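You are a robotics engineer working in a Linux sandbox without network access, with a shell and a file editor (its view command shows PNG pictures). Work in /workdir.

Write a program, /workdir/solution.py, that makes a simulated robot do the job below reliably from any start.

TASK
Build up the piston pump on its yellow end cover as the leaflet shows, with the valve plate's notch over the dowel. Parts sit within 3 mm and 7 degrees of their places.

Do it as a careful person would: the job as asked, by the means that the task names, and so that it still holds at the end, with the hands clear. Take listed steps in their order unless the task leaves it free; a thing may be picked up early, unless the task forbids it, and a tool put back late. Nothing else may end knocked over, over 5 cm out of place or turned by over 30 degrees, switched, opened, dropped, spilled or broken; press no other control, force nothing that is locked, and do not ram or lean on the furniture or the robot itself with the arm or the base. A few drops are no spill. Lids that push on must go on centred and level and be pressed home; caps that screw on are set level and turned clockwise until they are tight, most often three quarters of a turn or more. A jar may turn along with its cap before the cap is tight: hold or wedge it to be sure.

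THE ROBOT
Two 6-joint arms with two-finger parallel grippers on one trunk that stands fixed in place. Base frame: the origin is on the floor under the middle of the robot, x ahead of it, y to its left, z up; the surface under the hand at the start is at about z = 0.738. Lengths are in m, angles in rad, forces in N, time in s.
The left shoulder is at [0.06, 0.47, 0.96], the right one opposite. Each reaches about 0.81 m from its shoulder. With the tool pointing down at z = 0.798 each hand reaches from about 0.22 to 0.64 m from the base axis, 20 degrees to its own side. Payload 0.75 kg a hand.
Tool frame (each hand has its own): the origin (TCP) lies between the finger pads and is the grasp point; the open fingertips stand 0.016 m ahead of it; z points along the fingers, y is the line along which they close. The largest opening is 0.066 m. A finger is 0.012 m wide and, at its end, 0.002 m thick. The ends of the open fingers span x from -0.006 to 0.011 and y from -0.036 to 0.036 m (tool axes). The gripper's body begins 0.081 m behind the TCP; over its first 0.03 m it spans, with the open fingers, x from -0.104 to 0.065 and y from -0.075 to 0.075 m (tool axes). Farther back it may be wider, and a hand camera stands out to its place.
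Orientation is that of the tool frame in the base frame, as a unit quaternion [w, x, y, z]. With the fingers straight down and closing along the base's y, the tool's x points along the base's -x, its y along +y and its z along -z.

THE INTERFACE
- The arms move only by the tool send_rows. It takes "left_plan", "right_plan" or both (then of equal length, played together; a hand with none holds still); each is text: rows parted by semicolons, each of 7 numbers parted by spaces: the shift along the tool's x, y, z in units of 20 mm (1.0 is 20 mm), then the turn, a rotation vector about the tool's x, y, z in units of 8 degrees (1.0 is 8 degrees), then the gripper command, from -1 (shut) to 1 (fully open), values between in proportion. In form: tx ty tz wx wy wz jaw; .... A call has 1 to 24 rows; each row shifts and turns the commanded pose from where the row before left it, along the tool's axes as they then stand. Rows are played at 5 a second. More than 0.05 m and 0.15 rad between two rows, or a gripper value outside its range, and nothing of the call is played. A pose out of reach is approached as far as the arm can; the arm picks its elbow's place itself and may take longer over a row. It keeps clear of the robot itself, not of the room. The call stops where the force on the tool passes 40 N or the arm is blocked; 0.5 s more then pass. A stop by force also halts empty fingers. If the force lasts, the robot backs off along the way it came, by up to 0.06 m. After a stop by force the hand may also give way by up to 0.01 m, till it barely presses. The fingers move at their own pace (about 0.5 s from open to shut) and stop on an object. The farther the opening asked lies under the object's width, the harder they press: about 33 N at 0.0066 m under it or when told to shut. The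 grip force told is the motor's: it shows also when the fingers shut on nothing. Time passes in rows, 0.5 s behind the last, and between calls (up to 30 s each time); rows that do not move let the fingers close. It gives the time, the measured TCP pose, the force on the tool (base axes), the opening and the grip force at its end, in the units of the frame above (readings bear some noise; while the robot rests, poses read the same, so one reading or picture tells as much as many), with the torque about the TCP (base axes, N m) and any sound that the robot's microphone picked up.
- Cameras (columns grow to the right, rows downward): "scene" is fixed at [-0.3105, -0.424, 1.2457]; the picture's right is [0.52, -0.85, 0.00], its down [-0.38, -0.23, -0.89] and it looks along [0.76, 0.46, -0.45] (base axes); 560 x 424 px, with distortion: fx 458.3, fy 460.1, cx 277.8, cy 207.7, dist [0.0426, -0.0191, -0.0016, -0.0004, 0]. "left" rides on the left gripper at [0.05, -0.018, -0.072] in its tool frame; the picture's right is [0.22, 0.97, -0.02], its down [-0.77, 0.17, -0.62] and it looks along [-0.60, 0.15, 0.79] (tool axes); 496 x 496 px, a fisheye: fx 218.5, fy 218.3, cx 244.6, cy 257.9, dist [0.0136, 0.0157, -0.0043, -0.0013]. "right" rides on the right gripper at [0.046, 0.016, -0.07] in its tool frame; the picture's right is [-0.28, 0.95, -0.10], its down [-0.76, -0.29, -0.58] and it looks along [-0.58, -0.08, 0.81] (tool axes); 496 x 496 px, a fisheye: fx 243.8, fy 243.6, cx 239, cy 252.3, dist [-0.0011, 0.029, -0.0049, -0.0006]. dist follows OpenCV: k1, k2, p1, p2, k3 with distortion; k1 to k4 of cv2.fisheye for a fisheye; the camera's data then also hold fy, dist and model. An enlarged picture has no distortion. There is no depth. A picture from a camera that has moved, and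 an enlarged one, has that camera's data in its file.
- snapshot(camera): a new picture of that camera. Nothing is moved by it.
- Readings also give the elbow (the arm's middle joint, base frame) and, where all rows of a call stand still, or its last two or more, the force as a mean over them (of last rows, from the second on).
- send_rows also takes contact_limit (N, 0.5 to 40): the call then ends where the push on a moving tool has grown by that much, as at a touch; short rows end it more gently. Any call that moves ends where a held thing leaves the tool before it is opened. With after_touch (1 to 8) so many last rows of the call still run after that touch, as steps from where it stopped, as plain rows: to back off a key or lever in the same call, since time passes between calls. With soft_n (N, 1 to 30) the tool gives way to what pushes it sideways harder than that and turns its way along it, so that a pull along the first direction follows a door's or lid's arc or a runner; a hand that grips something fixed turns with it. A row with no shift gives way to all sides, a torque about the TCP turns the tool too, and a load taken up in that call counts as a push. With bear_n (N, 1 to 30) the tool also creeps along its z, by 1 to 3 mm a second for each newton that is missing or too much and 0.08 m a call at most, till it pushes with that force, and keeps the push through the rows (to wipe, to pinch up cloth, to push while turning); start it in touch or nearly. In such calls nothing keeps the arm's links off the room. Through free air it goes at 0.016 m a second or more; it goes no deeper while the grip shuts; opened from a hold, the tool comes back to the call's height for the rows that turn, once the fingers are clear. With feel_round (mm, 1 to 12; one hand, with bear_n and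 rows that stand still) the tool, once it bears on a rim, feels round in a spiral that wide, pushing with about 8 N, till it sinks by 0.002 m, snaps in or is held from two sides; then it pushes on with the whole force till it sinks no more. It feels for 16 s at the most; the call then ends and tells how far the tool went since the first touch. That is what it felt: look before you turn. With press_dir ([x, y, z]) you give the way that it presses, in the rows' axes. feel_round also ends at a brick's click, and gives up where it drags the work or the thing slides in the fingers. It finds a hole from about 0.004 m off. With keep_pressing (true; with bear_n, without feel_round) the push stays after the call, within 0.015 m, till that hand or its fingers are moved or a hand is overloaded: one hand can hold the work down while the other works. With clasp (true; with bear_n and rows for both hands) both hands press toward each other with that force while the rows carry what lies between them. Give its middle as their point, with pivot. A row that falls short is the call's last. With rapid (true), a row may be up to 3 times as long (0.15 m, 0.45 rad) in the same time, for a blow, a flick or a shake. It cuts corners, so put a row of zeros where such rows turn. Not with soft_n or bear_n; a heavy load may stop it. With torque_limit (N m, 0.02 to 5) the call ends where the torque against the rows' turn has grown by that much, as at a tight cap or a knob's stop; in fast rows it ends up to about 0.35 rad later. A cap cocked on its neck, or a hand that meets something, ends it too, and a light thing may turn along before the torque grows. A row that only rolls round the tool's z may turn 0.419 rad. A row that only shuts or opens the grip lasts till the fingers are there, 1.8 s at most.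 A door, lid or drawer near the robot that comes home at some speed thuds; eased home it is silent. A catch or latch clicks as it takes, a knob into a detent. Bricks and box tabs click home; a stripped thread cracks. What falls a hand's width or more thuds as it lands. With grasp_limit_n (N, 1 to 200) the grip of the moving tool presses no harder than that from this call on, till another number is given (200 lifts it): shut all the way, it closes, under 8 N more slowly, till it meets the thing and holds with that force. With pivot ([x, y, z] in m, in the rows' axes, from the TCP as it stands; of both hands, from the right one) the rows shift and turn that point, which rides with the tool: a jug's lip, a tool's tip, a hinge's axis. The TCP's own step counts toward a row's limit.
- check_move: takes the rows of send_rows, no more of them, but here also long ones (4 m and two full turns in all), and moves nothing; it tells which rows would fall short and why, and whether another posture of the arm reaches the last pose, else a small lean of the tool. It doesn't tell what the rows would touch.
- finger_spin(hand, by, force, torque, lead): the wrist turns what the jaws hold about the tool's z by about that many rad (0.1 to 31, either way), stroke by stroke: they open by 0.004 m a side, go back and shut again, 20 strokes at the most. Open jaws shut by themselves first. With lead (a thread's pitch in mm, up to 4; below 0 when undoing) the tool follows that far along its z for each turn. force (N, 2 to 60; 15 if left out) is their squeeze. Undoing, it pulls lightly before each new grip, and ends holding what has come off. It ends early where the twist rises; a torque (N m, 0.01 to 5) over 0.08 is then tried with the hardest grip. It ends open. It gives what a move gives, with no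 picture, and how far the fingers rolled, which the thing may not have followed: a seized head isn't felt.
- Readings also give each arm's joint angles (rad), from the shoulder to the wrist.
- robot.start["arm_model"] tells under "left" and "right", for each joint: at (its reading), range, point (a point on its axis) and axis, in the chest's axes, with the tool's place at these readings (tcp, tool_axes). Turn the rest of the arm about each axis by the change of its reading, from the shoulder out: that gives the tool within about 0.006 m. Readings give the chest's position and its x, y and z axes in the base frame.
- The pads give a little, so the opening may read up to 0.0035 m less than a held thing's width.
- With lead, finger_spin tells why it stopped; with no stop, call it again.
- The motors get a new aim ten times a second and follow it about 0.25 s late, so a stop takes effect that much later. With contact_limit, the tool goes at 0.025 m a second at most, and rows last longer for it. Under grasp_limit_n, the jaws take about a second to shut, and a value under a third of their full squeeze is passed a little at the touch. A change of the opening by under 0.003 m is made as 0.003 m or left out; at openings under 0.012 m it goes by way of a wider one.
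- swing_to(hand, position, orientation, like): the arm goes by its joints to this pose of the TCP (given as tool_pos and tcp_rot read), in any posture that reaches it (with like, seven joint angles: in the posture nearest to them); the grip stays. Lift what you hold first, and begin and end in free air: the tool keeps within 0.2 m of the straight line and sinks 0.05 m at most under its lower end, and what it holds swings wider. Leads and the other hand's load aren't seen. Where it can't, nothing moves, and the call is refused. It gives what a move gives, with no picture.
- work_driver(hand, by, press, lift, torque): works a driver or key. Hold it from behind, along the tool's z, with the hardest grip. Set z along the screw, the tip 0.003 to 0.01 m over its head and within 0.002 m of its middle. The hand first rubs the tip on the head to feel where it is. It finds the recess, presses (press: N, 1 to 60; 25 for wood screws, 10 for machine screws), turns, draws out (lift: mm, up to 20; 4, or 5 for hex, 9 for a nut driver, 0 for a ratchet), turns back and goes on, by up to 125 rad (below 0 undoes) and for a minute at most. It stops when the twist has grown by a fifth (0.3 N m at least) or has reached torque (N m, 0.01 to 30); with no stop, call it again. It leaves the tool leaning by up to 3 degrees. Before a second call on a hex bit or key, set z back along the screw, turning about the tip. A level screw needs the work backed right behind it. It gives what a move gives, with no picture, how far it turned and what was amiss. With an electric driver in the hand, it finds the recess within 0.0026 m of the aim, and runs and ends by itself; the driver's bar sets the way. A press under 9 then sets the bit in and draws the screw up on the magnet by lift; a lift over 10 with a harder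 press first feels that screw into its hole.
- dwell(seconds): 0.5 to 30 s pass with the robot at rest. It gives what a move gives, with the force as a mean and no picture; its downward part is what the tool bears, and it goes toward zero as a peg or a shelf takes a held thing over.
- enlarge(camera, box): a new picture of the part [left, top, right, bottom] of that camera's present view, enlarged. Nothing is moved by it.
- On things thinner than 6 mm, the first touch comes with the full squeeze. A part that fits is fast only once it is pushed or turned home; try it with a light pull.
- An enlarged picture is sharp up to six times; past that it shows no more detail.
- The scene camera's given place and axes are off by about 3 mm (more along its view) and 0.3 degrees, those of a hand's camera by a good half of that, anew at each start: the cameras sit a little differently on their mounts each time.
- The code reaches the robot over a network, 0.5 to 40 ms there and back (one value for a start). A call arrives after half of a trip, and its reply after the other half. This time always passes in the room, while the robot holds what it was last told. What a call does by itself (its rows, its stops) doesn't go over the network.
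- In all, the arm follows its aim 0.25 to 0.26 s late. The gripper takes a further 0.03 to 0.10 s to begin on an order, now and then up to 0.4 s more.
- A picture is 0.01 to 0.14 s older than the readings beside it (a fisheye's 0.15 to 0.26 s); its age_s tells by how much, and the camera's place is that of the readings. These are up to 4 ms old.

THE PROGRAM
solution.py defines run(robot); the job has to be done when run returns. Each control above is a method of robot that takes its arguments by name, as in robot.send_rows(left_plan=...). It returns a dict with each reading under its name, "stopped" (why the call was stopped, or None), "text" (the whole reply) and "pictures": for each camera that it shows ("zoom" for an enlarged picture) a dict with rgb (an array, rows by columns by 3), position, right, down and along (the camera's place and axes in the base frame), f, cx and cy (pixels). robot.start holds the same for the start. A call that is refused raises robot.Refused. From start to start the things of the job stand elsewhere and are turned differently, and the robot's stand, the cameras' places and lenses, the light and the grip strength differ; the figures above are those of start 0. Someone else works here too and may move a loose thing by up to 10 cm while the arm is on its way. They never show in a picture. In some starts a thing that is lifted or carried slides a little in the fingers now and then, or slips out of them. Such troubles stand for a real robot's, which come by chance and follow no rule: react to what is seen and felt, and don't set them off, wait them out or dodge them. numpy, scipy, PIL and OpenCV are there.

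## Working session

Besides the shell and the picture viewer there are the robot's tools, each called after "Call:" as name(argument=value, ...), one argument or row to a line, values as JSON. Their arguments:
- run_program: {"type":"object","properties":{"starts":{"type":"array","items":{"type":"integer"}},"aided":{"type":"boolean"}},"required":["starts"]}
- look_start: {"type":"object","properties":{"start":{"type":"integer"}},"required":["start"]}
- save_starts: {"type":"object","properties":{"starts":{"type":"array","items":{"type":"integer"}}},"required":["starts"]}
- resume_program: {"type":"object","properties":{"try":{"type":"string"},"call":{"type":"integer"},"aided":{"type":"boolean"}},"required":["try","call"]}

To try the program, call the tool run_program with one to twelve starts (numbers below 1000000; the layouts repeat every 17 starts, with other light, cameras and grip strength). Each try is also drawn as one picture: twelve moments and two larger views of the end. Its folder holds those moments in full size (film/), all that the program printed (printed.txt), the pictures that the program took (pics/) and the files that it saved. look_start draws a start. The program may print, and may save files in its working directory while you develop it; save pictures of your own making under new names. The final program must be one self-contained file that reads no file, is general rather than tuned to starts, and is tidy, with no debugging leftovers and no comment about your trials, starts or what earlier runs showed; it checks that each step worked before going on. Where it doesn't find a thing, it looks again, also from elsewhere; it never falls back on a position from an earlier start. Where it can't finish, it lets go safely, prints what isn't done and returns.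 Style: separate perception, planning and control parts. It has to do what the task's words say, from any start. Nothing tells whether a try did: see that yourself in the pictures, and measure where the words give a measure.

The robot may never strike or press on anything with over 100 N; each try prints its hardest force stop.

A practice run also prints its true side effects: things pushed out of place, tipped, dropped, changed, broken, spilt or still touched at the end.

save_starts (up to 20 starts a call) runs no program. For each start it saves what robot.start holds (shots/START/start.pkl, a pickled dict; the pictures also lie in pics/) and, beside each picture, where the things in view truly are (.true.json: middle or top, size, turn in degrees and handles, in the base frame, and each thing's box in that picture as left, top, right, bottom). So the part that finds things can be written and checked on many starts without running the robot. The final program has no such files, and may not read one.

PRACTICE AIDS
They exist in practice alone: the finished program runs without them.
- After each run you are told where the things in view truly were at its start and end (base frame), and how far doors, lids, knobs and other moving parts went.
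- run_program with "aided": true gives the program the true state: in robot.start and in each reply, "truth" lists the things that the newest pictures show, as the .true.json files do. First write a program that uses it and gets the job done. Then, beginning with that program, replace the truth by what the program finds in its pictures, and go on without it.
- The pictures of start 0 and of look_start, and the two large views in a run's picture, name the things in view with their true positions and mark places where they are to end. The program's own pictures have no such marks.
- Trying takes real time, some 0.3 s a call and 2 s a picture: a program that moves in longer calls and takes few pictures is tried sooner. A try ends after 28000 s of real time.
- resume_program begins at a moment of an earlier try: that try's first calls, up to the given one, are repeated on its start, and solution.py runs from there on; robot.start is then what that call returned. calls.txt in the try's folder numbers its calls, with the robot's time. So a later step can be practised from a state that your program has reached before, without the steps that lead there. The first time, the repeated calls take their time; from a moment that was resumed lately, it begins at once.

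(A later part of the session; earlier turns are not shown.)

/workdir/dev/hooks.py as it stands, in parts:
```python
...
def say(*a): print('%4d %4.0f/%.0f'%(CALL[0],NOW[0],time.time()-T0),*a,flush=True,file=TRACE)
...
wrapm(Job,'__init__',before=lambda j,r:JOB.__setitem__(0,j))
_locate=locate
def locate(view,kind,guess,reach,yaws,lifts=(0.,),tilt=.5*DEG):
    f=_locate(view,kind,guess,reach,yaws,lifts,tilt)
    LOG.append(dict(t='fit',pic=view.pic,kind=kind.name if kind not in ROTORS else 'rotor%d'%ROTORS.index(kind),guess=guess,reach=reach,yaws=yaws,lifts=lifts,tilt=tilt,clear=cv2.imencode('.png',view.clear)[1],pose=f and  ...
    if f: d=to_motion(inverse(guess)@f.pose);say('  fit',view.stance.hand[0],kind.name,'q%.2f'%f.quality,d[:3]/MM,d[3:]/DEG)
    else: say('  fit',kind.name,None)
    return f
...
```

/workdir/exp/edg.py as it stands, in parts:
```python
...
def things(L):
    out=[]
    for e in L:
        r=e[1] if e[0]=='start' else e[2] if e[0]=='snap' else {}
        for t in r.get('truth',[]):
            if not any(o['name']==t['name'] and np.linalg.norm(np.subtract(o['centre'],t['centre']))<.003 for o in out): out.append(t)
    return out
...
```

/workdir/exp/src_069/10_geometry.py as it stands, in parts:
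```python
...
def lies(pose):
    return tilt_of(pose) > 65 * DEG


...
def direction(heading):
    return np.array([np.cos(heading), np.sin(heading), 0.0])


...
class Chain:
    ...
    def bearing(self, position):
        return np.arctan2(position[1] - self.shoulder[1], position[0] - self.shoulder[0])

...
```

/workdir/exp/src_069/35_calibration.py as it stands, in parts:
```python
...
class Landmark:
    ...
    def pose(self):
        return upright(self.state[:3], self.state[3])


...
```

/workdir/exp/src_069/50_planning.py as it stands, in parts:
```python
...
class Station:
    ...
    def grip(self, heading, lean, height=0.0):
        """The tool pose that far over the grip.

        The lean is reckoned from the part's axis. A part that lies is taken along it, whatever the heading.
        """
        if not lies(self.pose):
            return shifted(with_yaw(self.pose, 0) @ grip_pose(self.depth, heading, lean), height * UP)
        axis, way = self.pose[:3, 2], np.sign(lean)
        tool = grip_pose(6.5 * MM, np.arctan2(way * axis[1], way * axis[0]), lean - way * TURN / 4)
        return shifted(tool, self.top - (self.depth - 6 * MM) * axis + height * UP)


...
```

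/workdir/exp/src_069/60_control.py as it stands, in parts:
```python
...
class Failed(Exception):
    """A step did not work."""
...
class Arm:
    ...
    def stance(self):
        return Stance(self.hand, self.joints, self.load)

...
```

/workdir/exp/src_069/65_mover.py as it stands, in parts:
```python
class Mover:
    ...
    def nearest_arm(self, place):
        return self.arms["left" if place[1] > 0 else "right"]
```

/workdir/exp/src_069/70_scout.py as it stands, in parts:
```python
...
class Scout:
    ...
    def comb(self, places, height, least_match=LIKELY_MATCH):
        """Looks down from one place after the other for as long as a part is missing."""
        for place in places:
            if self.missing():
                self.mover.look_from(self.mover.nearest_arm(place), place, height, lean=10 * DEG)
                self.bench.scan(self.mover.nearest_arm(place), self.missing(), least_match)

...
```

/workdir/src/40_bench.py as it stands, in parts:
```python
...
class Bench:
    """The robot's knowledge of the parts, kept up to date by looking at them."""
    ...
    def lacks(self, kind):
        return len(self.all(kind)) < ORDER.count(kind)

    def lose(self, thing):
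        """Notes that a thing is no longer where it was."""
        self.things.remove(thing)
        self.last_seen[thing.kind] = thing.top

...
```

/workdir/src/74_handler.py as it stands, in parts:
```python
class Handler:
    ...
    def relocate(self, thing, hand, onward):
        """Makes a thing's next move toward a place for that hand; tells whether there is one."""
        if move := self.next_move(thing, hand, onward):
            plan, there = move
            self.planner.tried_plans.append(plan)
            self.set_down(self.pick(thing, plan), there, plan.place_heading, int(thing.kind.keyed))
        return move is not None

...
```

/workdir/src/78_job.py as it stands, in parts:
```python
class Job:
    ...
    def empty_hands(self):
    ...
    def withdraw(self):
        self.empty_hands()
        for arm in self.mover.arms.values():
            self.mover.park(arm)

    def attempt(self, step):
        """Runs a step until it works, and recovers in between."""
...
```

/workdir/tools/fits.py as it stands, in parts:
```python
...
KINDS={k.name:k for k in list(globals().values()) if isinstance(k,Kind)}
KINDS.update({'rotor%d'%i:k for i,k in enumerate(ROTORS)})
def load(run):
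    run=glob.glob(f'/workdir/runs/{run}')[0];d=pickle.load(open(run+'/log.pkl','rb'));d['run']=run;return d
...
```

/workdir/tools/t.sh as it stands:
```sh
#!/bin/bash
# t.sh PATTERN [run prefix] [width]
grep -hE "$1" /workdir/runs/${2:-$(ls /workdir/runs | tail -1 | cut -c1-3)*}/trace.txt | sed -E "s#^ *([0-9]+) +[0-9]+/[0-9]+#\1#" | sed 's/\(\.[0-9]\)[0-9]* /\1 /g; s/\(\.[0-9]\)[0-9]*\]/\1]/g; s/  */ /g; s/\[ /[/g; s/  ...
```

```bash
cd /workdir && python3 - <<'E'
from tools.sub import sub
sub('50_planning.py',"axis, way = self.pose[:3, 2], np.sign(lean)","axis, way = self.pose[:3, 2], np.copysign(1, lean)")
s=open('dev/hooks.py').read()
s=s.replace("kind=kind.name if kind not in ROTORS else 'rotor%d'%ROTORS.index(kind)","kind=_kn(kind)").replace("view.stance.hand[0],kind.name,","view.stance.hand[0],_kn(kind),").replace("say('  fit',kind.name,None)","say('  fit',_kn(kind),None)")
s=s.replace("_locate=locate\n","_locate=locate\ndef _kn(k): return 'rotor%d'%ROTORS.index(k) if k in ROTORS else k.name+'_P'*(k in PROFILES.values())+'_U'*(k in UNDERSIDES.values())\n")
open('dev/hooks.py','w').write(s)
s=open('tools/fits.py').read()
s=s.replace("def load(run)","KINDS['piston']=PISTON\nKINDS.update({k.name+'_P':k for k in PROFILES.values()});KINDS.update({k.name+'_U':k for k in UNDERSIDES.values()})\ndef load(run)")
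open('tools/fits.py','w').write(s)
E
cat > dev/x_turn.py <<'E'
def _run(robot):
    job=Job(robot);b=job.bench;h=job.handler;m=job.mover
    job.attempt(job.scout.survey)
    def move(k):
        t=b.all(k)[0]
        if not h.relocate(t,m.nearest_arm(t.top).hand,lambda s:0.): raise Failed('no move')
        job.planner.tried_plans=[]
    def refind(k):
        t=b.all(k)[0];b.lose(t);say('LOSE',k.name,t.top/MM,t.pose[:3,2])
        out=direction(m.nearest_arm(t.top).chain.bearing(t.top))
        job.scout.comb([t.top+s*out for s in (-.03,-.13,.08)],.26+k.height/2)
        if b.lacks(k): b.things.append(t);r='NOT FOUND'
        else: n=b.all(k)[0];r=((n.top-t.top)/MM).round(),(n.pose[:3,2]@t.pose[:3,2]).round(2),'inv',n.inverted
        say('REFIND',k.name,r);print(k.name,'lying' if lies(t.pose) else 'up',*r)
    for k in (BARREL,GUIDE,SPRING):
        try:
            b.all(k)[0].inverted=True
            _o=Bench.record_loose
            def keep(b,t,f): _o(b,t,f);t.inverted=True
            Bench.record_loose=keep
            try: move(k)
            finally: Bench.record_loose=_o
            if k is not SPRING:
                move(k);refind(k);move(k)
            refind(k);move(k);refind(k)
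        except Failed as e:
            print(k.name,e);job.empty_hands()
    job.withdraw()
E
tools/build.sh hooks x_turn; python3 -m tools.turn 2 15 | grep inv
```

```text
2919 solution.py
250 | cylind | inv | [ 0.34 -0.07] | r L49 c2.8 o0.0/0.0 lie [ 0.42 -0.18] | r L-41 c1.7 o0.0/0.0 up [ 0.41 -0.2 ] | OK | 5s
248 | ball g | inv | [0.49 0.28] | l L44 c2.2 o0.0/0.0 lie [0.3  0.12] | l L-51 c2.3 o0.0/0.0 up [0.25 0.18] | OK | 2s
233 | cylind | inv | [0.36 0.  ] | l L39 c0.4 o0.0/0.0 lie [0.32 0.08] | l L-51 c0.3 o0.0/0.0 up [0.33 0.1 ] | OK | 3s
241 | ball g | inv | [0.52 0.11] | NONE | 4s
235 | cylind | inv | [ 0.35 -0.05] | r L33 c0.3 o0.0/0.0 lie [ 0.34 -0.06] | r L-57 c1.4 o0.4/0.0 up [ 0.33 -0.04] | OK | 2s
246 | ball g | inv | [0.57 0.09] | l L39 c3.3 o0.0/0.0 lie [0.51 0.23] | l L-51 c2.0 o0.0/0.0 up [0.51 0.22] | OK | 1s
```

Call:
run_program(
  starts=[260,261,257],
  aided=true,
)

```text
start 260: the program ran to its end; ended at 709 s after 513 calls; force stops 0; side effects: none; picture: runs/070_start260/film.png
truly, at the start (base frame, m): valve plate middle [0.325, 0.175, 0.766], turned -170.0 degrees; cylinder barrel middle [0.34, -0.086, 0.766], turned -158.0 degrees; barrel spring middle [0.569, 0.177, 0.75], turned -95.0 degrees; ball guide middle [0.386, 0.387, 0.761], turned -169.0 degrees; retainer plate middle [0.319, 0.264, 0.764], turned 117.0 degrees; drive shaft middle [0.534, -0.327, 0.813], turned -52.0 degrees; thrust plate middle [0.315, 0.351, 0.767], turned -155.0 degrees; pump piston middle [0.401, -0.271, 0.771], turned 53.0 degrees; pump piston middle [0.326, -0.292, 0.771], turned 10.0 degrees; pump piston middle [0.357, -0.329, 0.771], turned 136.0 degrees; pump piston middle [0.414, -0.376, 0.771], turned -3.0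 degrees; pump piston middle [0.403, -0.148, 0.771], turned 180.0 degrees; pump piston middle [0.53, -0.243, 0.775], turned -157.0 degrees; pump piston middle [0.68, -0.278, 0.771], turned 122.0 degrees; pump end cover middle [0.483, -0.006, 0.763], turned -80.0 degrees; parts board middle [0.368, 0.266, 0.754], turned -87.0 degrees
truly, at the end (base frame, m): valve plate middle [0.326, 0.175, 0.766], turned -170.0 degrees; cylinder barrel middle [0.314, -0.077, 0.766], turned 154.0 degrees; barrel spring middle [0.315, 0.041, 0.75], turned -138.0 degrees; ball guide middle [0.368, 0.08, 0.756], turned -28.0 degrees; retainer plate middle [0.32, 0.264, 0.764], turned 117.0 degrees; drive shaft middle [0.534, -0.327, 0.813], turned -52.0 degrees; pump piston middle [0.401, -0.271, 0.771], turned 53.0 degrees; pump piston middle [0.326, -0.292, 0.771], turned 10.0 degrees; pump piston middle [0.357, -0.329, 0.771], turned 136.0 degrees; pump piston middle [0.414, -0.376, 0.771], turned -3.0 degrees; pump piston middle [0.403, -0.148, 0.771], turned 180.0 degrees; pump piston middle [0.53, -0.243, 0.775], turned -157.0 degrees; pump piston middle [0.68, -0.278, 0.771], turned 122.0 degrees; parts board middle [0.369, 0.266, 0.754], turned -87.0 degrees; piston block middle [0.506, -0.265, 0.759], turned -88.0 degrees
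cylinder barrel up [ 1.  1. -2.] 1.0 inv True
cylinder barrel lying [ 9.  9. -0.] 1.0 inv False
cylinder barrel up [ 0.  1. -0.] 1.0 inv False
ball guide up [-0.  3. -8.] 1.0 inv True
ball guide lying [-48.  80.  11.] -0.59 inv False
ball guide no move
spring lying [ 24.  31. -22.] 0.0 inv False
spring up [-0.  0. -1.] 1.0 inv False

start 261: the program ran to its end; ended at 530 s after 434 calls; force stops 0; side effects: none; picture: runs/070_start261/film.png
truly, at the start (base frame, m): valve plate middle [0.332, 0.149, 0.763], turned -123.0 degrees; cylinder barrel middle [0.523, 0.415, 0.763], turned -133.0 degrees; barrel spring middle [0.46, 0.132, 0.756], turned -96.0 degrees; ball guide middle [0.534, 0.187, 0.749], turned -146.0 degrees; retainer plate middle [0.315, 0.235, 0.762], turned -56.0 degrees; drive shaft middle [0.523, -0.304, 0.81], turned -2.0 degrees; thrust plate middle [0.297, 0.322, 0.764], turned 46.0 degrees; pump piston middle [0.35, -0.009, 0.769], turned -81.0 degrees; pump piston middle [0.338, -0.127, 0.769], turned -38.0 degrees; pump piston middle [0.344, -0.267, 0.769], turned 119.0 degrees; pump piston middle [0.56, -0.389, 0.769], turned -72.0 degrees; pump piston middle [0.609, -0.031, 0.769], turned 28.0 degrees; pump piston middle [0.591, -0.142, 0.769], turned 30.0 degrees; pump piston middle [0.609, -0.231, 0.769], turned -24.0 degrees; parts board middle [0.361, 0.245, 0.752], turned -79.0 degrees; pump end cover middle [0.475, -0.008, 0.761], turned -60.0 degrees
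truly, at the end (base frame, m): 
cylinder barrel up [ 1. -0. -1.] 1.0 inv True
cylinder barrel the cylinder barrel is no longer where it was
ball guide up [ 1.  5. -1.] 1.0 inv True
ball guide the ball guide is the other way up
spring lying [ 3. -0. -0.] 1.0 inv False
spring up [-0. -1.  0.] 1.0 inv False

start 257: the program ran to its end; ended at 679 s after 538 calls; force stops 0; side effects: none; picture: runs/070_start257/film.png
truly, at the start (base frame, m): valve plate middle [0.36, 0.288, 0.763], turned 90.0 degrees; cylinder barrel middle [0.432, 0.316, 0.772], turned -5.0 degrees; barrel spring middle [0.604, 0.11, 0.747], turned 55.0 degrees; ball guide middle [0.366, -0.057, 0.749], turned 84.0 degrees; retainer plate middle [0.379, 0.113, 0.761], turned -82.0 degrees; drive shaft middle [0.505, -0.367, 0.81], turned -65.0 degrees; thrust plate middle [0.369, 0.201, 0.764], turned -172.0 degrees; pump piston middle [0.543, -0.187, 0.768], turned 102.0 degrees; pump piston middle [0.355, -0.375, 0.768], turned -61.0 degrees; pump piston middle [0.376, -0.282, 0.768], turned 104.0 degrees; pump piston middle [0.412, -0.46, 0.768], turned -44.0 degrees; pump piston middle [0.588, -0.105, 0.768], turned 4.0 degrees; pump piston middle [0.486, -0.183, 0.768], turned -44.0 degrees; pump piston middle [0.563, -0.237, 0.768], turned 58.0 degrees; parts board middle [0.417, 0.206, 0.751], turned -84.0 degrees; pump end cover middle [0.491, -0.069, 0.76], turned -140.0 degrees
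truly, at the end (base frame, m): valve plate middle [0.36, 0.288, 0.763], turned 90.0 degrees; cylinder barrel middle [0.286, 0.437, 0.763], turned 76.0 degrees; barrel spring middle [0.329, -0.021, 0.747], turned 155.0 degrees; ball guide middle [0.331, -0.104, 0.753], turned -143.0 degrees; retainer plate middle [0.379, 0.113, 0.761], turned -84.0 degrees; drive shaft middle [0.505, -0.367, 0.81], turned -65.0 degrees; thrust plate middle [0.369, 0.201, 0.764], turned -171.0 degrees; pump piston middle [0.543, -0.187, 0.768], turned 102.0 degrees; pump piston middle [0.355, -0.375, 0.768], turned -61.0 degrees; pump piston middle [0.376, -0.282, 0.768], turned 104.0 degrees; pump piston middle [0.412, -0.46, 0.768], turned -44.0 degrees; pump piston middle [0.588, -0.105, 0.768], turned 4.0 degrees; pump piston middle [0.486, -0.183, 0.768], turned -44.0 degrees; pump piston middle [0.563, -0.237, 0.768], turned 58.0 degrees; piston block middle [0.478, -0.305, 0.756], turned -88.0 degrees; parts board middle [0.417, 0.206, 0.751], turned -84.0 degrees
cylinder barrel up [-1.  3. -3.] 1.0 inv True
cylinder barrel lying [22. 42. -2.] -1.0 inv False
cylinder barrel up [ 2. -3. -2.] 1.0 inv True
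ball guide up [ 0.  1. -2.] 1.0 inv True
ball guide stopped in row 20 (right hand): the held thing left the tool; the commanded pose is now the measured one
spring lying [ 2.  2. -0.] 1.0 inv False
spring up [ 2.  2. -1.] 1.0 inv False
```

```bash
cd /workdir; tools/t.sh "PICK|SETDOWN|LOSE|REFIND|TROUBLE|_P|_U|Error" 070_start260 120 | head -70
```

```text
121 PICK cylinder barrel [336.6 -88.8 786.9] right lean 33 head 129 -> 120 cost 0.1 real 147 cpu 10
142 SETDOWN right cylinder barrel [319. -180.9 771.2]
159 PICK cylinder barrel [340.9 -219.2 771.0] right lean -57 head 120 -> 120 cost 0.1 real 214 cpu 12
165 fit r cylinder barrel_P q0.8 [0.8 -0.4 0.3] [-0.3 -2.2 -0.3]
169 fit r cylinder barrel_P q0.7 [0.7 -0.2 0.1] [-0.4 -2.3 0.8]
183 SETDOWN right cylinder barrel [330. -200. 786.0]
198 LOSE cylinder barrel [330.2 -199.4 786.7] [-0. -0. 1.]
206 fit r cylinder barrel_U q1.0 [0.0 0.8 -4.4] [-0.1 -3.1 -0.]
206 REFIND cylinder barrel (array([1., 1., -2.]), np.float64(1.0), 'inv', True)
206 PICK cylinder barrel [330.9 -198.2 784.6] right lean 44 head 80 -> 120 cost 0.9 real 292 cpu 15
213 fit r cylinder barrel_U q1.0 [-0.4 -0.6 1.0] [0.5 3.2 0.]
217 fit r cylinder barrel_U q1.0 [-0.1 0.1 -0.2] [0.1 0.1 -0.]
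231 SETDOWN right cylinder barrel [299. -60.9 771.0]
245 LOSE cylinder barrel [320.8 -97.7 770.6] [0.5 -0.8 0.0]
251 fit r cylinder barrel_P q0.2 [3.3 -0.2 -1.8] [0.0 -0.0 0.8]
252 fit r cylinder barrel_P q0.8 [-4.3 -8.0 2.5] [-0.5 -0.6 -87.8]
252 REFIND cylinder barrel (array([9., 9., -0.]), np.float64(1.0), 'inv', False)
252 PICK cylinder barrel [329.5 -88.7 770.5] right lean -46 head 120 -> 122 cost 1.0 real 374 cpu 19
257 fit r cylinder barrel_P q0.4 [2.0 -7.3 -3.0] [0.0 -0.0 -0.1]
261 fit r cylinder barrel_P q0.6 [1.3 -5.5 0.5] [0.1 -2.5 1.9]
274 SETDOWN right cylinder barrel [310. -80. 785.5]
287 LOSE cylinder barrel [310.1 -79.0 786.2] [-0.0 -0. 1.]
295 fit r cylinder barrel_U q1.0 [-0.0 -0.0 -3.2] [-2.2 -0.3 0.]
295 REFIND cylinder barrel (array([0., 1., -0.]), np.float64(1.0), 'inv', False)
295 PICK ball guide [384.7 385. 767.9] left lean 44 head -80 -> -120 cost 3.4 real 457 cpu 23
317 SETDOWN left ball guide [366. 73.0 753.6]
330 PICK ball guide [372.6 89.2 752.8] left lean -51 head -120 -> 25 cost 2.7 real 528 cpu 24
336 fit l ball guide_P q0.6 [-2.7 -1.2 -8.9] [0.0 -1.6 2.1]
340 fit l ball guide_P q0.5 [7.7 1.1 -0.6] [0.0 -0.0 -2.5]
352 SETDOWN left ball guide [310. 40. 757.3]
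366 LOSE ball guide [310.9 38.0 765.4] [0. 0.0 1.]
373 fit l ball guide_U q1.0 [0.1 -0.2 -5.0] [-0. 0.0 -0.]
373 REFIND ball guide (array([-0., 3., -8.]), np.float64(1.0), 'inv', True)
373 PICK ball guide [310.5 41.5 757.1] left lean 44 head -165 -> -120 cost 5.1 real 598 cpu 26
379 fit l ball guide_U q0.8 [-0.9 0.0 -1.5] [0. -0.0 -0.]
384 fit l ball guide_U q0.6 [-0.1 0.1 -0.2] [-0.0 0.0 0.]
386 fit l ball guide_U q0.7 [-0.0 0.1 -0.2] [-0.0 0.0 0.]
399 SETDOWN left ball guide [366. 73.0 753.3]
414 LOSE ball guide [375.1 84.9 753.3] [0.4 0.8 0.]
422 fit ball guide_U None
424 fit ball guide_U None
426 fit l ball guide_U q0.2 [-1.6 2.9 13.7] [0.0 0.0 0.]
427 fit l ball guide_P q0.6 [0.2 10.1 -0.2] [0.2 0.0 -152.3]
427 REFIND ball guide (array([-48., 80., 11.]), np.float64(-0.59), 'inv', False)
427 TROUBLE no move
427 PICK spring [566.6 173.7 755.0] left lean 44 head -75 -> -120 cost 3.5 real 682 cpu 32
453 SETDOWN left spring [367. 74.8 752.4]
465 LOSE spring [377.0 85.1 775.7] [0.5 0.8 0.]
472 REFIND spring (array([24., 31., -22.]), np.float64(0.0), 'inv', False)
472 PICK spring [401.0 116.4 753.5] left lean 20 head -91 -> -105 cost 2.2 real 756 cpu 34
492 SETDOWN left spring [310. 40. 753.6]
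506 LOSE spring [310.8 39.3 754.4] [-0.0 0.0 1.]
512 REFIND spring (array([-0., 0., -1.]), np.float64(1.0), 'inv', False)
```

```bash
cd /workdir; ls; ls runs | tail -20; wc -l src/*.py; cat dev/x_turn.py
```

```text
dev
exp
pics
runs
shots
solution.py
solution_056.py
solution_060.py
solution_065_final.py
solution_066_final.py
solution_069_final.py
src
start0
tools
v
066_start251
066_start253
066_start254
067_start253
068_start253
069_start252
069_start255
069_start256
069_start257
069_start258
069_start259
069_start260
069_start261
069_start262
069_start263
069_start270
069_start271
070_start257
070_start260
070_start261
   244 src/10_geometry.py
   174 src/20_parts.py
   345 src/30_views.py
   114 src/35_calibration.py
    70 src/38_chart.py
   309 src/40_bench.py
   320 src/50_planning.py
   101 src/55_pump.py
   347 src/60_control.py
    45 src/65_mover.py
   105 src/70_scout.py
   127 src/72_steady.py
   206 src/74_handler.py
   149 src/76_fitter.py
   127 src/78_job.py
    15 src/90_run.py
  2798 total
def _run(robot):
    job=Job(robot);b=job.bench;h=job.handler;m=job.mover
    job.attempt(job.scout.survey)
    def move(k):
        t=b.all(k)[0]
        if not h.relocate(t,m.nearest_arm(t.top).hand,lambda s:0.): raise Failed('no move')
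        job.planner.tried_plans=[]
    def refind(k):
        t=b.all(k)[0];b.lose(t);say('LOSE',k.name,t.top/MM,t.pose[:3,2])
        out=direction(m.nearest_arm(t.top).chain.bearing(t.top))
        job.scout.comb([t.top+s*out for s in (-.03,-.13,.08)],.26+k.height/2)
        if b.lacks(k): b.things.append(t);r='NOT FOUND'
        else: n=b.all(k)[0];r=((n.top-t.top)/MM).round(),(n.pose[:3,2]@t.pose[:3,2]).round(2),'inv',n.inverted
        say('REFIND',k.name,r);print(k.name,'lying' if lies(t.pose) else 'up',*r)
    for k in (BARREL,GUIDE,SPRING):
        try:
            b.all(k)[0].inverted=True
            _o=Bench.record_loose
            def keep(b,t,f): _o(b,t,f);t.inverted=True
            Bench.record_loose=keep
            try: move(k)
            finally: Bench.record_loose=_o
            if k is not SPRING:
                move(k);refind(k);move(k)
            refind(k);move(k);refind(k)
        except Failed as e:
            print(k.name,e);job.empty_hands()
    job.withdraw()
```

```bash
cd /workdir; cat src/10_geometry.py src/20_parts.py
```

```text
"""Build up the rotating group of an axial piston pump on its end cover.

The parts go on in the leaflet's order: valve plate, drive shaft, cylinder barrel, spring, ball
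guide, retainer plate, seven pistons, thrust plate.

Geometry     rigid motions, the arms' kinematics and the shapes of the hand and the parts.
Perception   finds parts by fitting their edges in the hand cameras' pictures, and learns from
             the same fits how far the hands truly lie from their readings.
Planning     chooses hands, grips and paths that are within reach and clear of everything.
Control      drives the soft arms along those paths and closes the loop on their readings.
Job          looks, picks, fits and checks, one part after the other.
"""
import functools
import heapq
import itertools
from contextlib import suppress
from copy import copy
from dataclasses import dataclass, replace

import cv2
import numpy as np
from scipy.spatial.transform import Rotation

# ------------------------------------------------------------------------------------------------
# Geometry
# ------------------------------------------------------------------------------------------------

MM = 1e-3
DEG = np.pi / 180
TURN = 2 * np.pi
UP = np.array([0.0, 0.0, 1.0])
SIDE = {"left": -1, "right": 1}
OTHER = {"left": "right", "right": "left"}
norm = np.linalg.norm


def rot_x(angle):
    c, s = np.cos(angle), np.sin(angle)
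    return np.array([[1, 0, 0], [0, c, -s], [0, s, c]])


def rot_y(angle):
    c, s = np.cos(angle), np.sin(angle)
    return np.array([[c, 0, s], [0, 1, 0], [-s, 0, c]])


def rot_z(angle):
    c, s = np.cos(angle), np.sin(angle)
    return np.array([[c, -s, 0], [s, c, 0], [0, 0, 1]])


def wrap(angle, period=TURN):
    return (angle + period / 2) % period - period / 2


def skew(v):
    return np.array([[0, -v[2], v[1]], [v[2], 0, -v[0]], [-v[1], v[0], 0]])


def make_pose(rotation, position=(0, 0, 0)):
    pose = np.eye(4)
    pose[:3, :3] = rotation
    pose[:3, 3] = position
    return pose


def upright(position, yaw=0.0):
    return make_pose(rot_z(yaw), position)


def shifted(pose, shift):
    return make_pose(pose[:3, :3], pose[:3, 3] + shift)


def inverse(pose):
    return make_pose(pose[:3, :3].T, -pose[:3, 3] @ pose[:3, :3])


def apply(pose, points):
    return np.asarray(points) @ pose[:3, :3].T + pose[:3, 3]


def to_pose(motion):
    """The pose given by a shift and a rotation vector."""
    return make_pose(cv2.Rodrigues(np.array(motion[3:], float))[0], motion[:3])


def to_motion(pose):
    """The shift and the rotation vector of a pose."""
    r = pose[:3, :3]
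    axis = np.array([r[2, 1] - r[1, 2], r[0, 2] - r[2, 0], r[1, 0] - r[0, 1]]) / 2
    sine = norm(axis) + 1e-15
    return np.concatenate([pose[:3, 3], axis * np.arctan2(sine, (np.trace(r) - 1) / 2) / sine])


def adjoint(pose):
    """Carries small motions from the pose's own axes into the outer frame."""
    matrix = np.zeros((6, 6))
    matrix[:3, :3] = matrix[3:, 3:] = pose[:3, :3]
    matrix[:3, 3:] = skew(pose[:3, 3]) @ pose[:3, :3]
    return matrix


def yaw_of(pose):
    return np.arctan2(pose[1, 0] - pose[0, 1], pose[0, 0] + pose[1, 1])


def with_yaw(pose, yaw):
    """The pose, turned about its own z."""
    return pose @ upright((0, 0, 0), yaw - yaw_of(pose))


def tilt_of(pose):
    return np.arctan2(norm(pose[:2, 2]), pose[2, 2])


def lies(pose):
    return tilt_of(pose) > 65 * DEG


def level_distance(a, b):
    return norm(a[:2, 3] - b[:2, 3])


def direction(heading):
    return np.array([np.cos(heading), np.sin(heading), 0.0])


def tool_rotation(heading, lean):
    """Fingers down, leaning toward the heading, with the hand's camera on top."""
    return rot_z(heading) @ rot_y(-lean) @ np.diag([1.0, -1.0, -1.0])


def heading_of(tool):
    return np.arctan2(tool[0, 1], -tool[1, 1])


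class Chain:
    """Nominal kinematics of one arm."""

    UPPER_ARM = np.hypot(0.3, 0.05955)
    ELBOW_BEND = np.arctan2(0.05955, 0.3)
    FOREARM = 0.3
    HAND = 0.19974
    ELBOW_MASS, WRIST_MASS, HAND_MASS = 0.85, 0.55, 0.6
    LOWER = np.array([-3.02, -1.78, 0.25, -3.02, -1.8, -3.02])
    UPPER = np.array([3.02, 1.205, 3.07, 3.02, 2.16, 3.02])

    def __init__(self, hand):
        self.side = SIDE[hand]
        self.shoulder = np.array([0.06, -self.side * 0.47, 0.96])

    def _links(self, q):
        base = rot_z(self.side * q[0])
        elbow = self.shoulder + base @ rot_y(q[1] + self.ELBOW_BEND)[:, 2] * self.UPPER_ARM
        forearm = base @ rot_y(q[1] + q[2] - np.pi / 2) @ rot_x(self.side * q[3])
        wrist = elbow + forearm[:, 0] * self.FOREARM
        hand = forearm @ rot_y(q[4] + np.pi / 2) @ rot_z(self.side * q[5])
        return base, elbow, forearm, wrist, make_pose(hand, wrist + hand[:, 2] * self.HAND)

    def _axes(self, base, forearm, tool):
        return np.array([self.side * UP, base[:, 1], base[:, 1],
                         self.side * forearm[:, 0], forearm[:, 1], self.side * tool[:3, 2]])

    def forward(self, q):
        return self._links(q)[-1]

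    def screws(self, q):
        """Each joint's motion per radian, as columns in the base frame."""
        base, elbow, forearm, wrist, tool = self._links(q)
        axes = self._axes(base, forearm, tool)
        points = np.array([self.shoulder, self.shoulder, elbow, wrist, wrist, wrist])
        return np.vstack([np.cross(points, axes).T, axes.T])

    def weight_torques(self, q, load):
        """Joint torques from the weight of the arm and of its load (kg)."""
        base, elbow, forearm, wrist, tool = self._links(q)
        mass = self.WRIST_MASS + self.HAND_MASS + load
        at_wrist = (self.HAND_MASS * (apply(tool, [-0.025, 0, -0.09]) - wrist)
                    + load * (tool[:3, 3] - wrist))
        at_elbow = at_wrist + mass * (wrist - elbow)
        at_shoulder = at_elbow + (mass + self.ELBOW_MASS) * (elbow - self.shoulder)
        moments = np.array([at_shoulder, at_shoulder, at_elbow, at_wrist, at_wrist, at_wrist])
        axes = self._axes(base, forearm, tool)
        return 9.81 * (axes[:, 1] * moments[:, 0] - axes[:, 0] * moments[:, 1])

    def wrist(self, tool):
        """The wrist's bearing, distance and height, seen from the shoulder."""
        x, y, z = tool[:3, 3] - tool[:3, 2] * self.HAND - self.shoulder
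        return np.array([np.arctan2(y, x), np.hypot(x, y), z])

    def bearing(self, position):
        return np.arctan2(position[1] - self.shoulder[1], position[0] - self.shoulder[0])

    def solve(self, tool):
        """Joint angles for a tool pose; out of reach, the arm is stretched toward it."""
        bearing, distance, height = self.wrist(tool)
        a, b = self.UPPER_ARM, self.FOREARM
        span = min(max(np.hypot(distance, height), 0.05), a + b - 1e-6)
        shoulder = np.arctan2(distance, height) - np.arccos((a * a + span**2 - b * b) / (2 * a * span))
        elbow = np.arccos((span**2 - a * a - b * b) / (2 * a * b))
        m = (rot_z(bearing) @ rot_y(shoulder + elbow - np.pi / 2)).T @ tool[:3, :3]
        return np.array([self.side * bearing, shoulder - self.ELBOW_BEND, elbow + self.ELBOW_BEND,
                         self.side * np.arctan2(m[1, 2], -m[2, 2]),
                         np.arctan2(np.hypot(m[1, 2], m[2, 2]), m[0, 2]),
                         self.side * np.arctan2(m[0, 1], -m[0, 0])])


CHAINS = {hand: Chain(hand) for hand in SIDE}

FULL_OPENING = 0.066
FINGER_END = 0.016


def finger_section(back, opening, side):
    """Corners, in the tool frame, of a finger's cross-section that far back from its end."""
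    low, high = -0.8 * MM - 0.38 * back, 9.2 * MM + 0.22 * back
    inner, outer = opening / 2 + 0.08 * back, opening / 2 + 1.6 * MM + 0.38 * back
    return np.array([[x, side * y, FINGER_END - back]
                     for x, y in ((low, inner), (high, inner), (high, outer), (low, outer))])


@dataclass
class Solid:
    """A prism hanging down from its pose: a rectangle of the half sizes, grown by the radius."""

    pose: np.ndarray
    height: float
    radius: float = 0.0
    half: tuple = (0.0, 0.0)

    def distances(self, points):
        local = (points - self.pose[:3, 3]) @ self.pose[:3, :3]
        x, y = abs(local[:, 0]) - self.half[0], abs(local[:, 1]) - self.half[1]
        aside = corner_distance(x, y) - self.radius
        return corner_distance(aside, abs(local[:, 2] + self.height / 2) - self.height / 2)

    def aside(self, point):
        """How far a point lies outside the prism's footprint."""
        return corner_distance(*(abs(apply(inverse(self.pose), point)[:2]) - self.half)) - self.radius


def corner_distance(a, b):
    return np.hypot(np.maximum(a, 0), np.maximum(b, 0)) + np.minimum(np.maximum(a, b), 0)


def arc(radius, z=0.0, centre=(0.0, 0.0), start=0.0, end=TURN, polarity=0, wall=0.0, bevel=0.0):
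    """Edge samples on a level arc given in mm: position, tangent, polarity, wall and bevel.

    The polarity is 1 where the inside is known to be the brighter side, -1 for the outside.
    A wall of that depth under the arc faces outward, or inward if negative; where the camera
    sees it, the outline runs along its foot. A bevel, signed likewise, shows either of its edges.
    """
    count = int(np.clip(5 * radius, 30, 90) * (end - start) / TURN)
    angle = start + (np.arange(count) + 0.5) * (end - start) / count
    c, s, one = np.cos(angle), np.sin(angle), np.ones(count)
    return np.column_stack([(centre[0] + radius * c) * MM, (centre[1] + radius * s) * MM,
                            z * MM * one, -s, c, 0 * one, np.outer(one, [polarity, wall * MM, bevel * MM])])


def cylinder_points(radius, height, rings=2):
    rim = arc(radius / MM)[::2, :3]
    return np.vstack([rim - depth * UP for depth in np.linspace(0, height, rings)])


def line(start, end, count=6):
    """Edge samples on a straight line given in mm."""
    start, along = np.array(start) * MM, np.subtract(end, start) * MM
    return np.array([[*(start + along * (i + 0.5) / count), *(along / norm(along)), 0, 0, 0]
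                     for i in range(count)])


BORES = [19.5 * MM * direction(TURN / 4 + i * TURN / 7) for i in range(7)]
DOWEL = np.array([0.0, -25.0, 3.0]) * MM


def bore_edges(radius):
    return np.vstack([arc(radius, centre=bore / MM, bevel=5.87 - radius) for bore in BORES])


@dataclass(eq=False)
class Kind:
    """A kind of part. Its frame lies in the middle of its top face, with z up."""

    name: str
    radius: float
    height: float
    curves: list              # groups of edge samples, all of which show on the real thing
    berth: float = 0.0        # how far a pedestal raises it over the board, or the rack lets it sink
    hole: float = 0.0
    mass: float = 0.0
    symmetry: int = 0         # number of equal turns; 0 for a plain round part
    tint: int = 0             # 1 if it is more red than blue, -1 if more blue than red
    grip_depth: float = 0.0   # how far under the top the fingers end
    seated: float = 0.0       # height of its top over the cover's face in the finished pump

    def __post_init__(self):
        self.edges = np.vstack(self.curves)
        self.relief = (abs(self.edges[:, 7]) - self.edges[:, 2]).max()
        self.groups = np.repeat(np.arange(len(self.curves)), [len(c) for c in self.curves])
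        self.keyed = self.symmetry == 1
        self.wide = self.radius > 0.02
        self.slender = self.height > 4 * self.radius

    def edges_from(self, eye):
        """The edge samples as they show from a point in the part's frame."""
        edges = self.edges.copy()
        outward = np.cross(edges[:, 3:6], UP)
        facing = ((eye - edges[:, :3]) * outward).sum(1) * edges[:, 7] > 0
        edges[facing, 2] -= abs(edges[facing, 7])
        return edges

    @property
    def from_profile(self):
        """The part's frame in that of its profile."""
        return make_pose(rot_y(TURN / 4), (self.height / 2, 0, 0))

    @property
    def other_end(self):
        return make_pose(rot_x(np.pi), -self.height * UP)


@dataclass(eq=False)
class Profile(Kind):
    """A part seen from the side. Its frame lies in its middle, with x toward the part's top."""

    bands: tuple = ()         # where, along x and in mm, brass or splines begin and end
    splined: bool = False
    slope: float = 0.0        # of its axis, when it lies on something level

    def edges_from(self, eye):
        roll, points = rot_x(np.arctan2(eye[1], eye[2])), self.edges[:, :3].copy()
        points[:, 2] += self.edges[:, 3] * points[:, 1]**2 / (2 * norm(eye[1:]))
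        return np.hstack([points @ roll, self.edges[:, 3:6] @ roll, self.edges[:, 6:]])


def flanks(radius, start, end):
    """Edge samples on the outline of a cylinder along x, given in mm."""
    return np.vstack([line((start, y, 0), (end, y, 0), 4 + int(end - start) // 3) for y in (-radius, radius)])


def girdle(radius, x, span=TURN / 3, polarity=0):
    """Edge samples on the upper part of a circle round x, given in mm."""
    edges = arc(radius, x, start=np.pi - span / 2, end=np.pi + span / 2, polarity=polarity)
    return np.hstack([edges[:, :3] @ rot_y(-TURN / 4), edges[:, 3:6] @ rot_y(-TURN / 4), edges[:, 6:]])


def drum(radius, start, end):
    """The four sides of a short cylinder along x, given in mm."""
    return [*np.split(flanks(radius, start + 1, end - 1), 2), girdle(radius, start), girdle(radius, end)]


ON_PEDESTAL, IN_RACK = 9 * MM, -26 * MM
WIDEST_SPIGOT = 10 * MM

COVER = Kind("end cover", 70 * MM, 32 * MM,
             [arc(40.9), np.vstack([arc(4.15, centre=c, polarity=-1)
                                    for c in itertools.product((-44, 44), repeat=2)])],
             hole=30 * MM, symmetry=4, tint=1)
VALVE = Kind("valve plate", 29 * MM, 8 * MM,
             [arc(28.5, start=-80 * DEG, end=260 * DEG, bevel=0.4), arc(13.3, bevel=-1.1),
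              np.vstack([arc(r, start=a - 48 * DEG, end=a + 48 * DEG)
                         for r in (16.1, 23) for a in (0, np.pi)]),
              np.vstack([line((-3, -28, 0), (-3, -23.5, 0)), line((3, -28, 0), (3, -23.5, 0)),
                         line((-2.5, -23, 0), (2.5, -23, 0))])],
             ON_PEDESTAL, hole=12 * MM, mass=0.1, symmetry=1, grip_depth=4.8 * MM, seated=8 * MM)
SHAFT = Kind("drive shaft", 7.5 * MM, 130 * MM, [arc(5.5), arc(7.5, z=-2)],
             IN_RACK, mass=0.17, grip_depth=20 * MM, seated=108 * MM)
BARREL = Kind("cylinder barrel", 29 * MM, 44 * MM,
              [arc(28.45, bevel=0.45), arc(8.9, bevel=-1.05), bore_edges(6.6)],
              hole=8 * MM, mass=0.5, symmetry=7, grip_depth=20 * MM, seated=52 * MM)
SPRING = Kind("spring", 11 * MM, 12 * MM,
              [arc(10.8, z=-1.3, polarity=1, wall=9.4), arc(8.32, z=-1.3, polarity=-1, wall=-9.4)],
              hole=8 * MM, mass=0.01, tint=-1, grip_depth=9 * MM, seated=64 * MM)
GUIDE = Kind("ball guide", 12 * MM, 16 * MM, [arc(7.86), arc(8.87), arc(11.82, z=-8, wall=8)],
             hole=8 * MM, mass=0.02, tint=1, grip_depth=13.5 * MM, seated=80 * MM)
RETAINER = Kind("retainer plate", 29 * MM, 5 * MM,
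                [arc(28.5, bevel=0.4), arc(10.3, bevel=-0.45), bore_edges(6.25)],
                ON_PEDESTAL, hole=10 * MM, mass=0.05, symmetry=7, grip_depth=9.5 * MM, seated=77 * MM)
PISTON = Kind("piston", 7.5 * MM, 55 * MM,
              [arc(7.05, bevel=0.4), arc(5.2, polarity=-1), arc(4.37, polarity=1)],
              IN_RACK, mass=0.04, tint=1, grip_depth=7 * MM, seated=82 * MM)
THRUST = Kind("thrust plate", 29 * MM, 10 * MM, [arc(28.45, bevel=0.45), arc(9.5, bevel=-1.5)],
              ON_PEDESTAL, hole=8 * MM, mass=0.18, grip_depth=11.5 * MM, seated=92 * MM)


def rotor(count):
    """The retainer with that many pistons home in it; its frame lies level with their heads."""
    holes = [arc(6.25, -5, bore / MM, bevel=-0.38) for bore in BORES[count:]]
    heads = [arc(radius, 0, bore / MM, polarity=polarity)
             for bore in BORES[:count] for radius, polarity in ((5.2, -1), (4.37, 1))]
    return Kind("retainer plate", 29 * MM, 10 * MM, [np.vstack([arc(28.5, -5, bevel=0.4), *holes, *heads])])


ROTORS = [rotor(count) for count in range(8)]
PROFILES = {
    PISTON: Profile("piston", 27.5 * MM, 6.5 * MM,
                    [np.vstack([flanks(5.5, -25, 15), girdle(5.5, -25.5), girdle(3.5, -27.5)]),
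                     np.vstack([flanks(5.5, 15.5, 22), flanks(7.5, 22.7, 27),
                                girdle(5.5, 15.3), girdle(7.5, 22.5), girdle(7.2, 27.4)])],
                    symmetry=1, grip_depth=10 * MM, bands=(15.3, 27.5), slope=2.3 * DEG),
    SHAFT: Profile("drive shaft", 65 * MM, 7.5 * MM,
                   [flanks(7.5, -62, 62), np.vstack([girdle(7.5, -63), girdle(7.5, 63)])],
                   symmetry=2, grip_depth=68 * MM, bands=(-32, 6, 51, 64), splined=True),
    BARREL: Profile("cylinder barrel", 36.5 * MM, 29 * MM, drum(28.8, -21.8, 21.8), symmetry=2, grip_depth=29 * MM),
    SPRING: Profile("spring", 12.5 * MM, 11 * MM, drum(10.8, -5.8, 5.8), symmetry=2, tint=-1, grip_depth=10 * MM),
    GUIDE: Profile("ball guide", 14.5 * MM, 12 * MM, [*drum(11.85, -7.8, -0.2), girdle(9.2, 7.8)],
                   symmetry=1, tint=1, grip_depth=14 * MM)}
UNDERSIDES = {BARREL: replace(BARREL, curves=BARREL.curves[:2], symmetry=0),
              GUIDE: replace(GUIDE, curves=[arc(7.86), arc(8.95), arc(11.45, bevel=0.45)])}
HELD_PISTON = replace(PROFILES[PISTON], curves=[
    *PROFILES[PISTON].curves, np.vstack([girdle(5.2, 27.5, TURN, -1), girdle(4.37, 27.5, TURN, 1)])])
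ORDER = [VALVE, SHAFT, BARREL, SPRING, GUIDE, RETAINER, *[PISTON] * 7, THRUST]
MOST_DISTINCT_FIRST = [VALVE, RETAINER, BARREL, THRUST, PISTON, SPRING, GUIDE, SHAFT]

BOARD_SIZE = (0.19, 0.27, 0.009)
RACK_SIZE = (0.096, 0.176, 0.03)
LEAFLET_STAND, LEAFLET_HEIGHT, LEAFLET_SLOPE = (0.193, 0.42), 0.297, 63 * DEG
```

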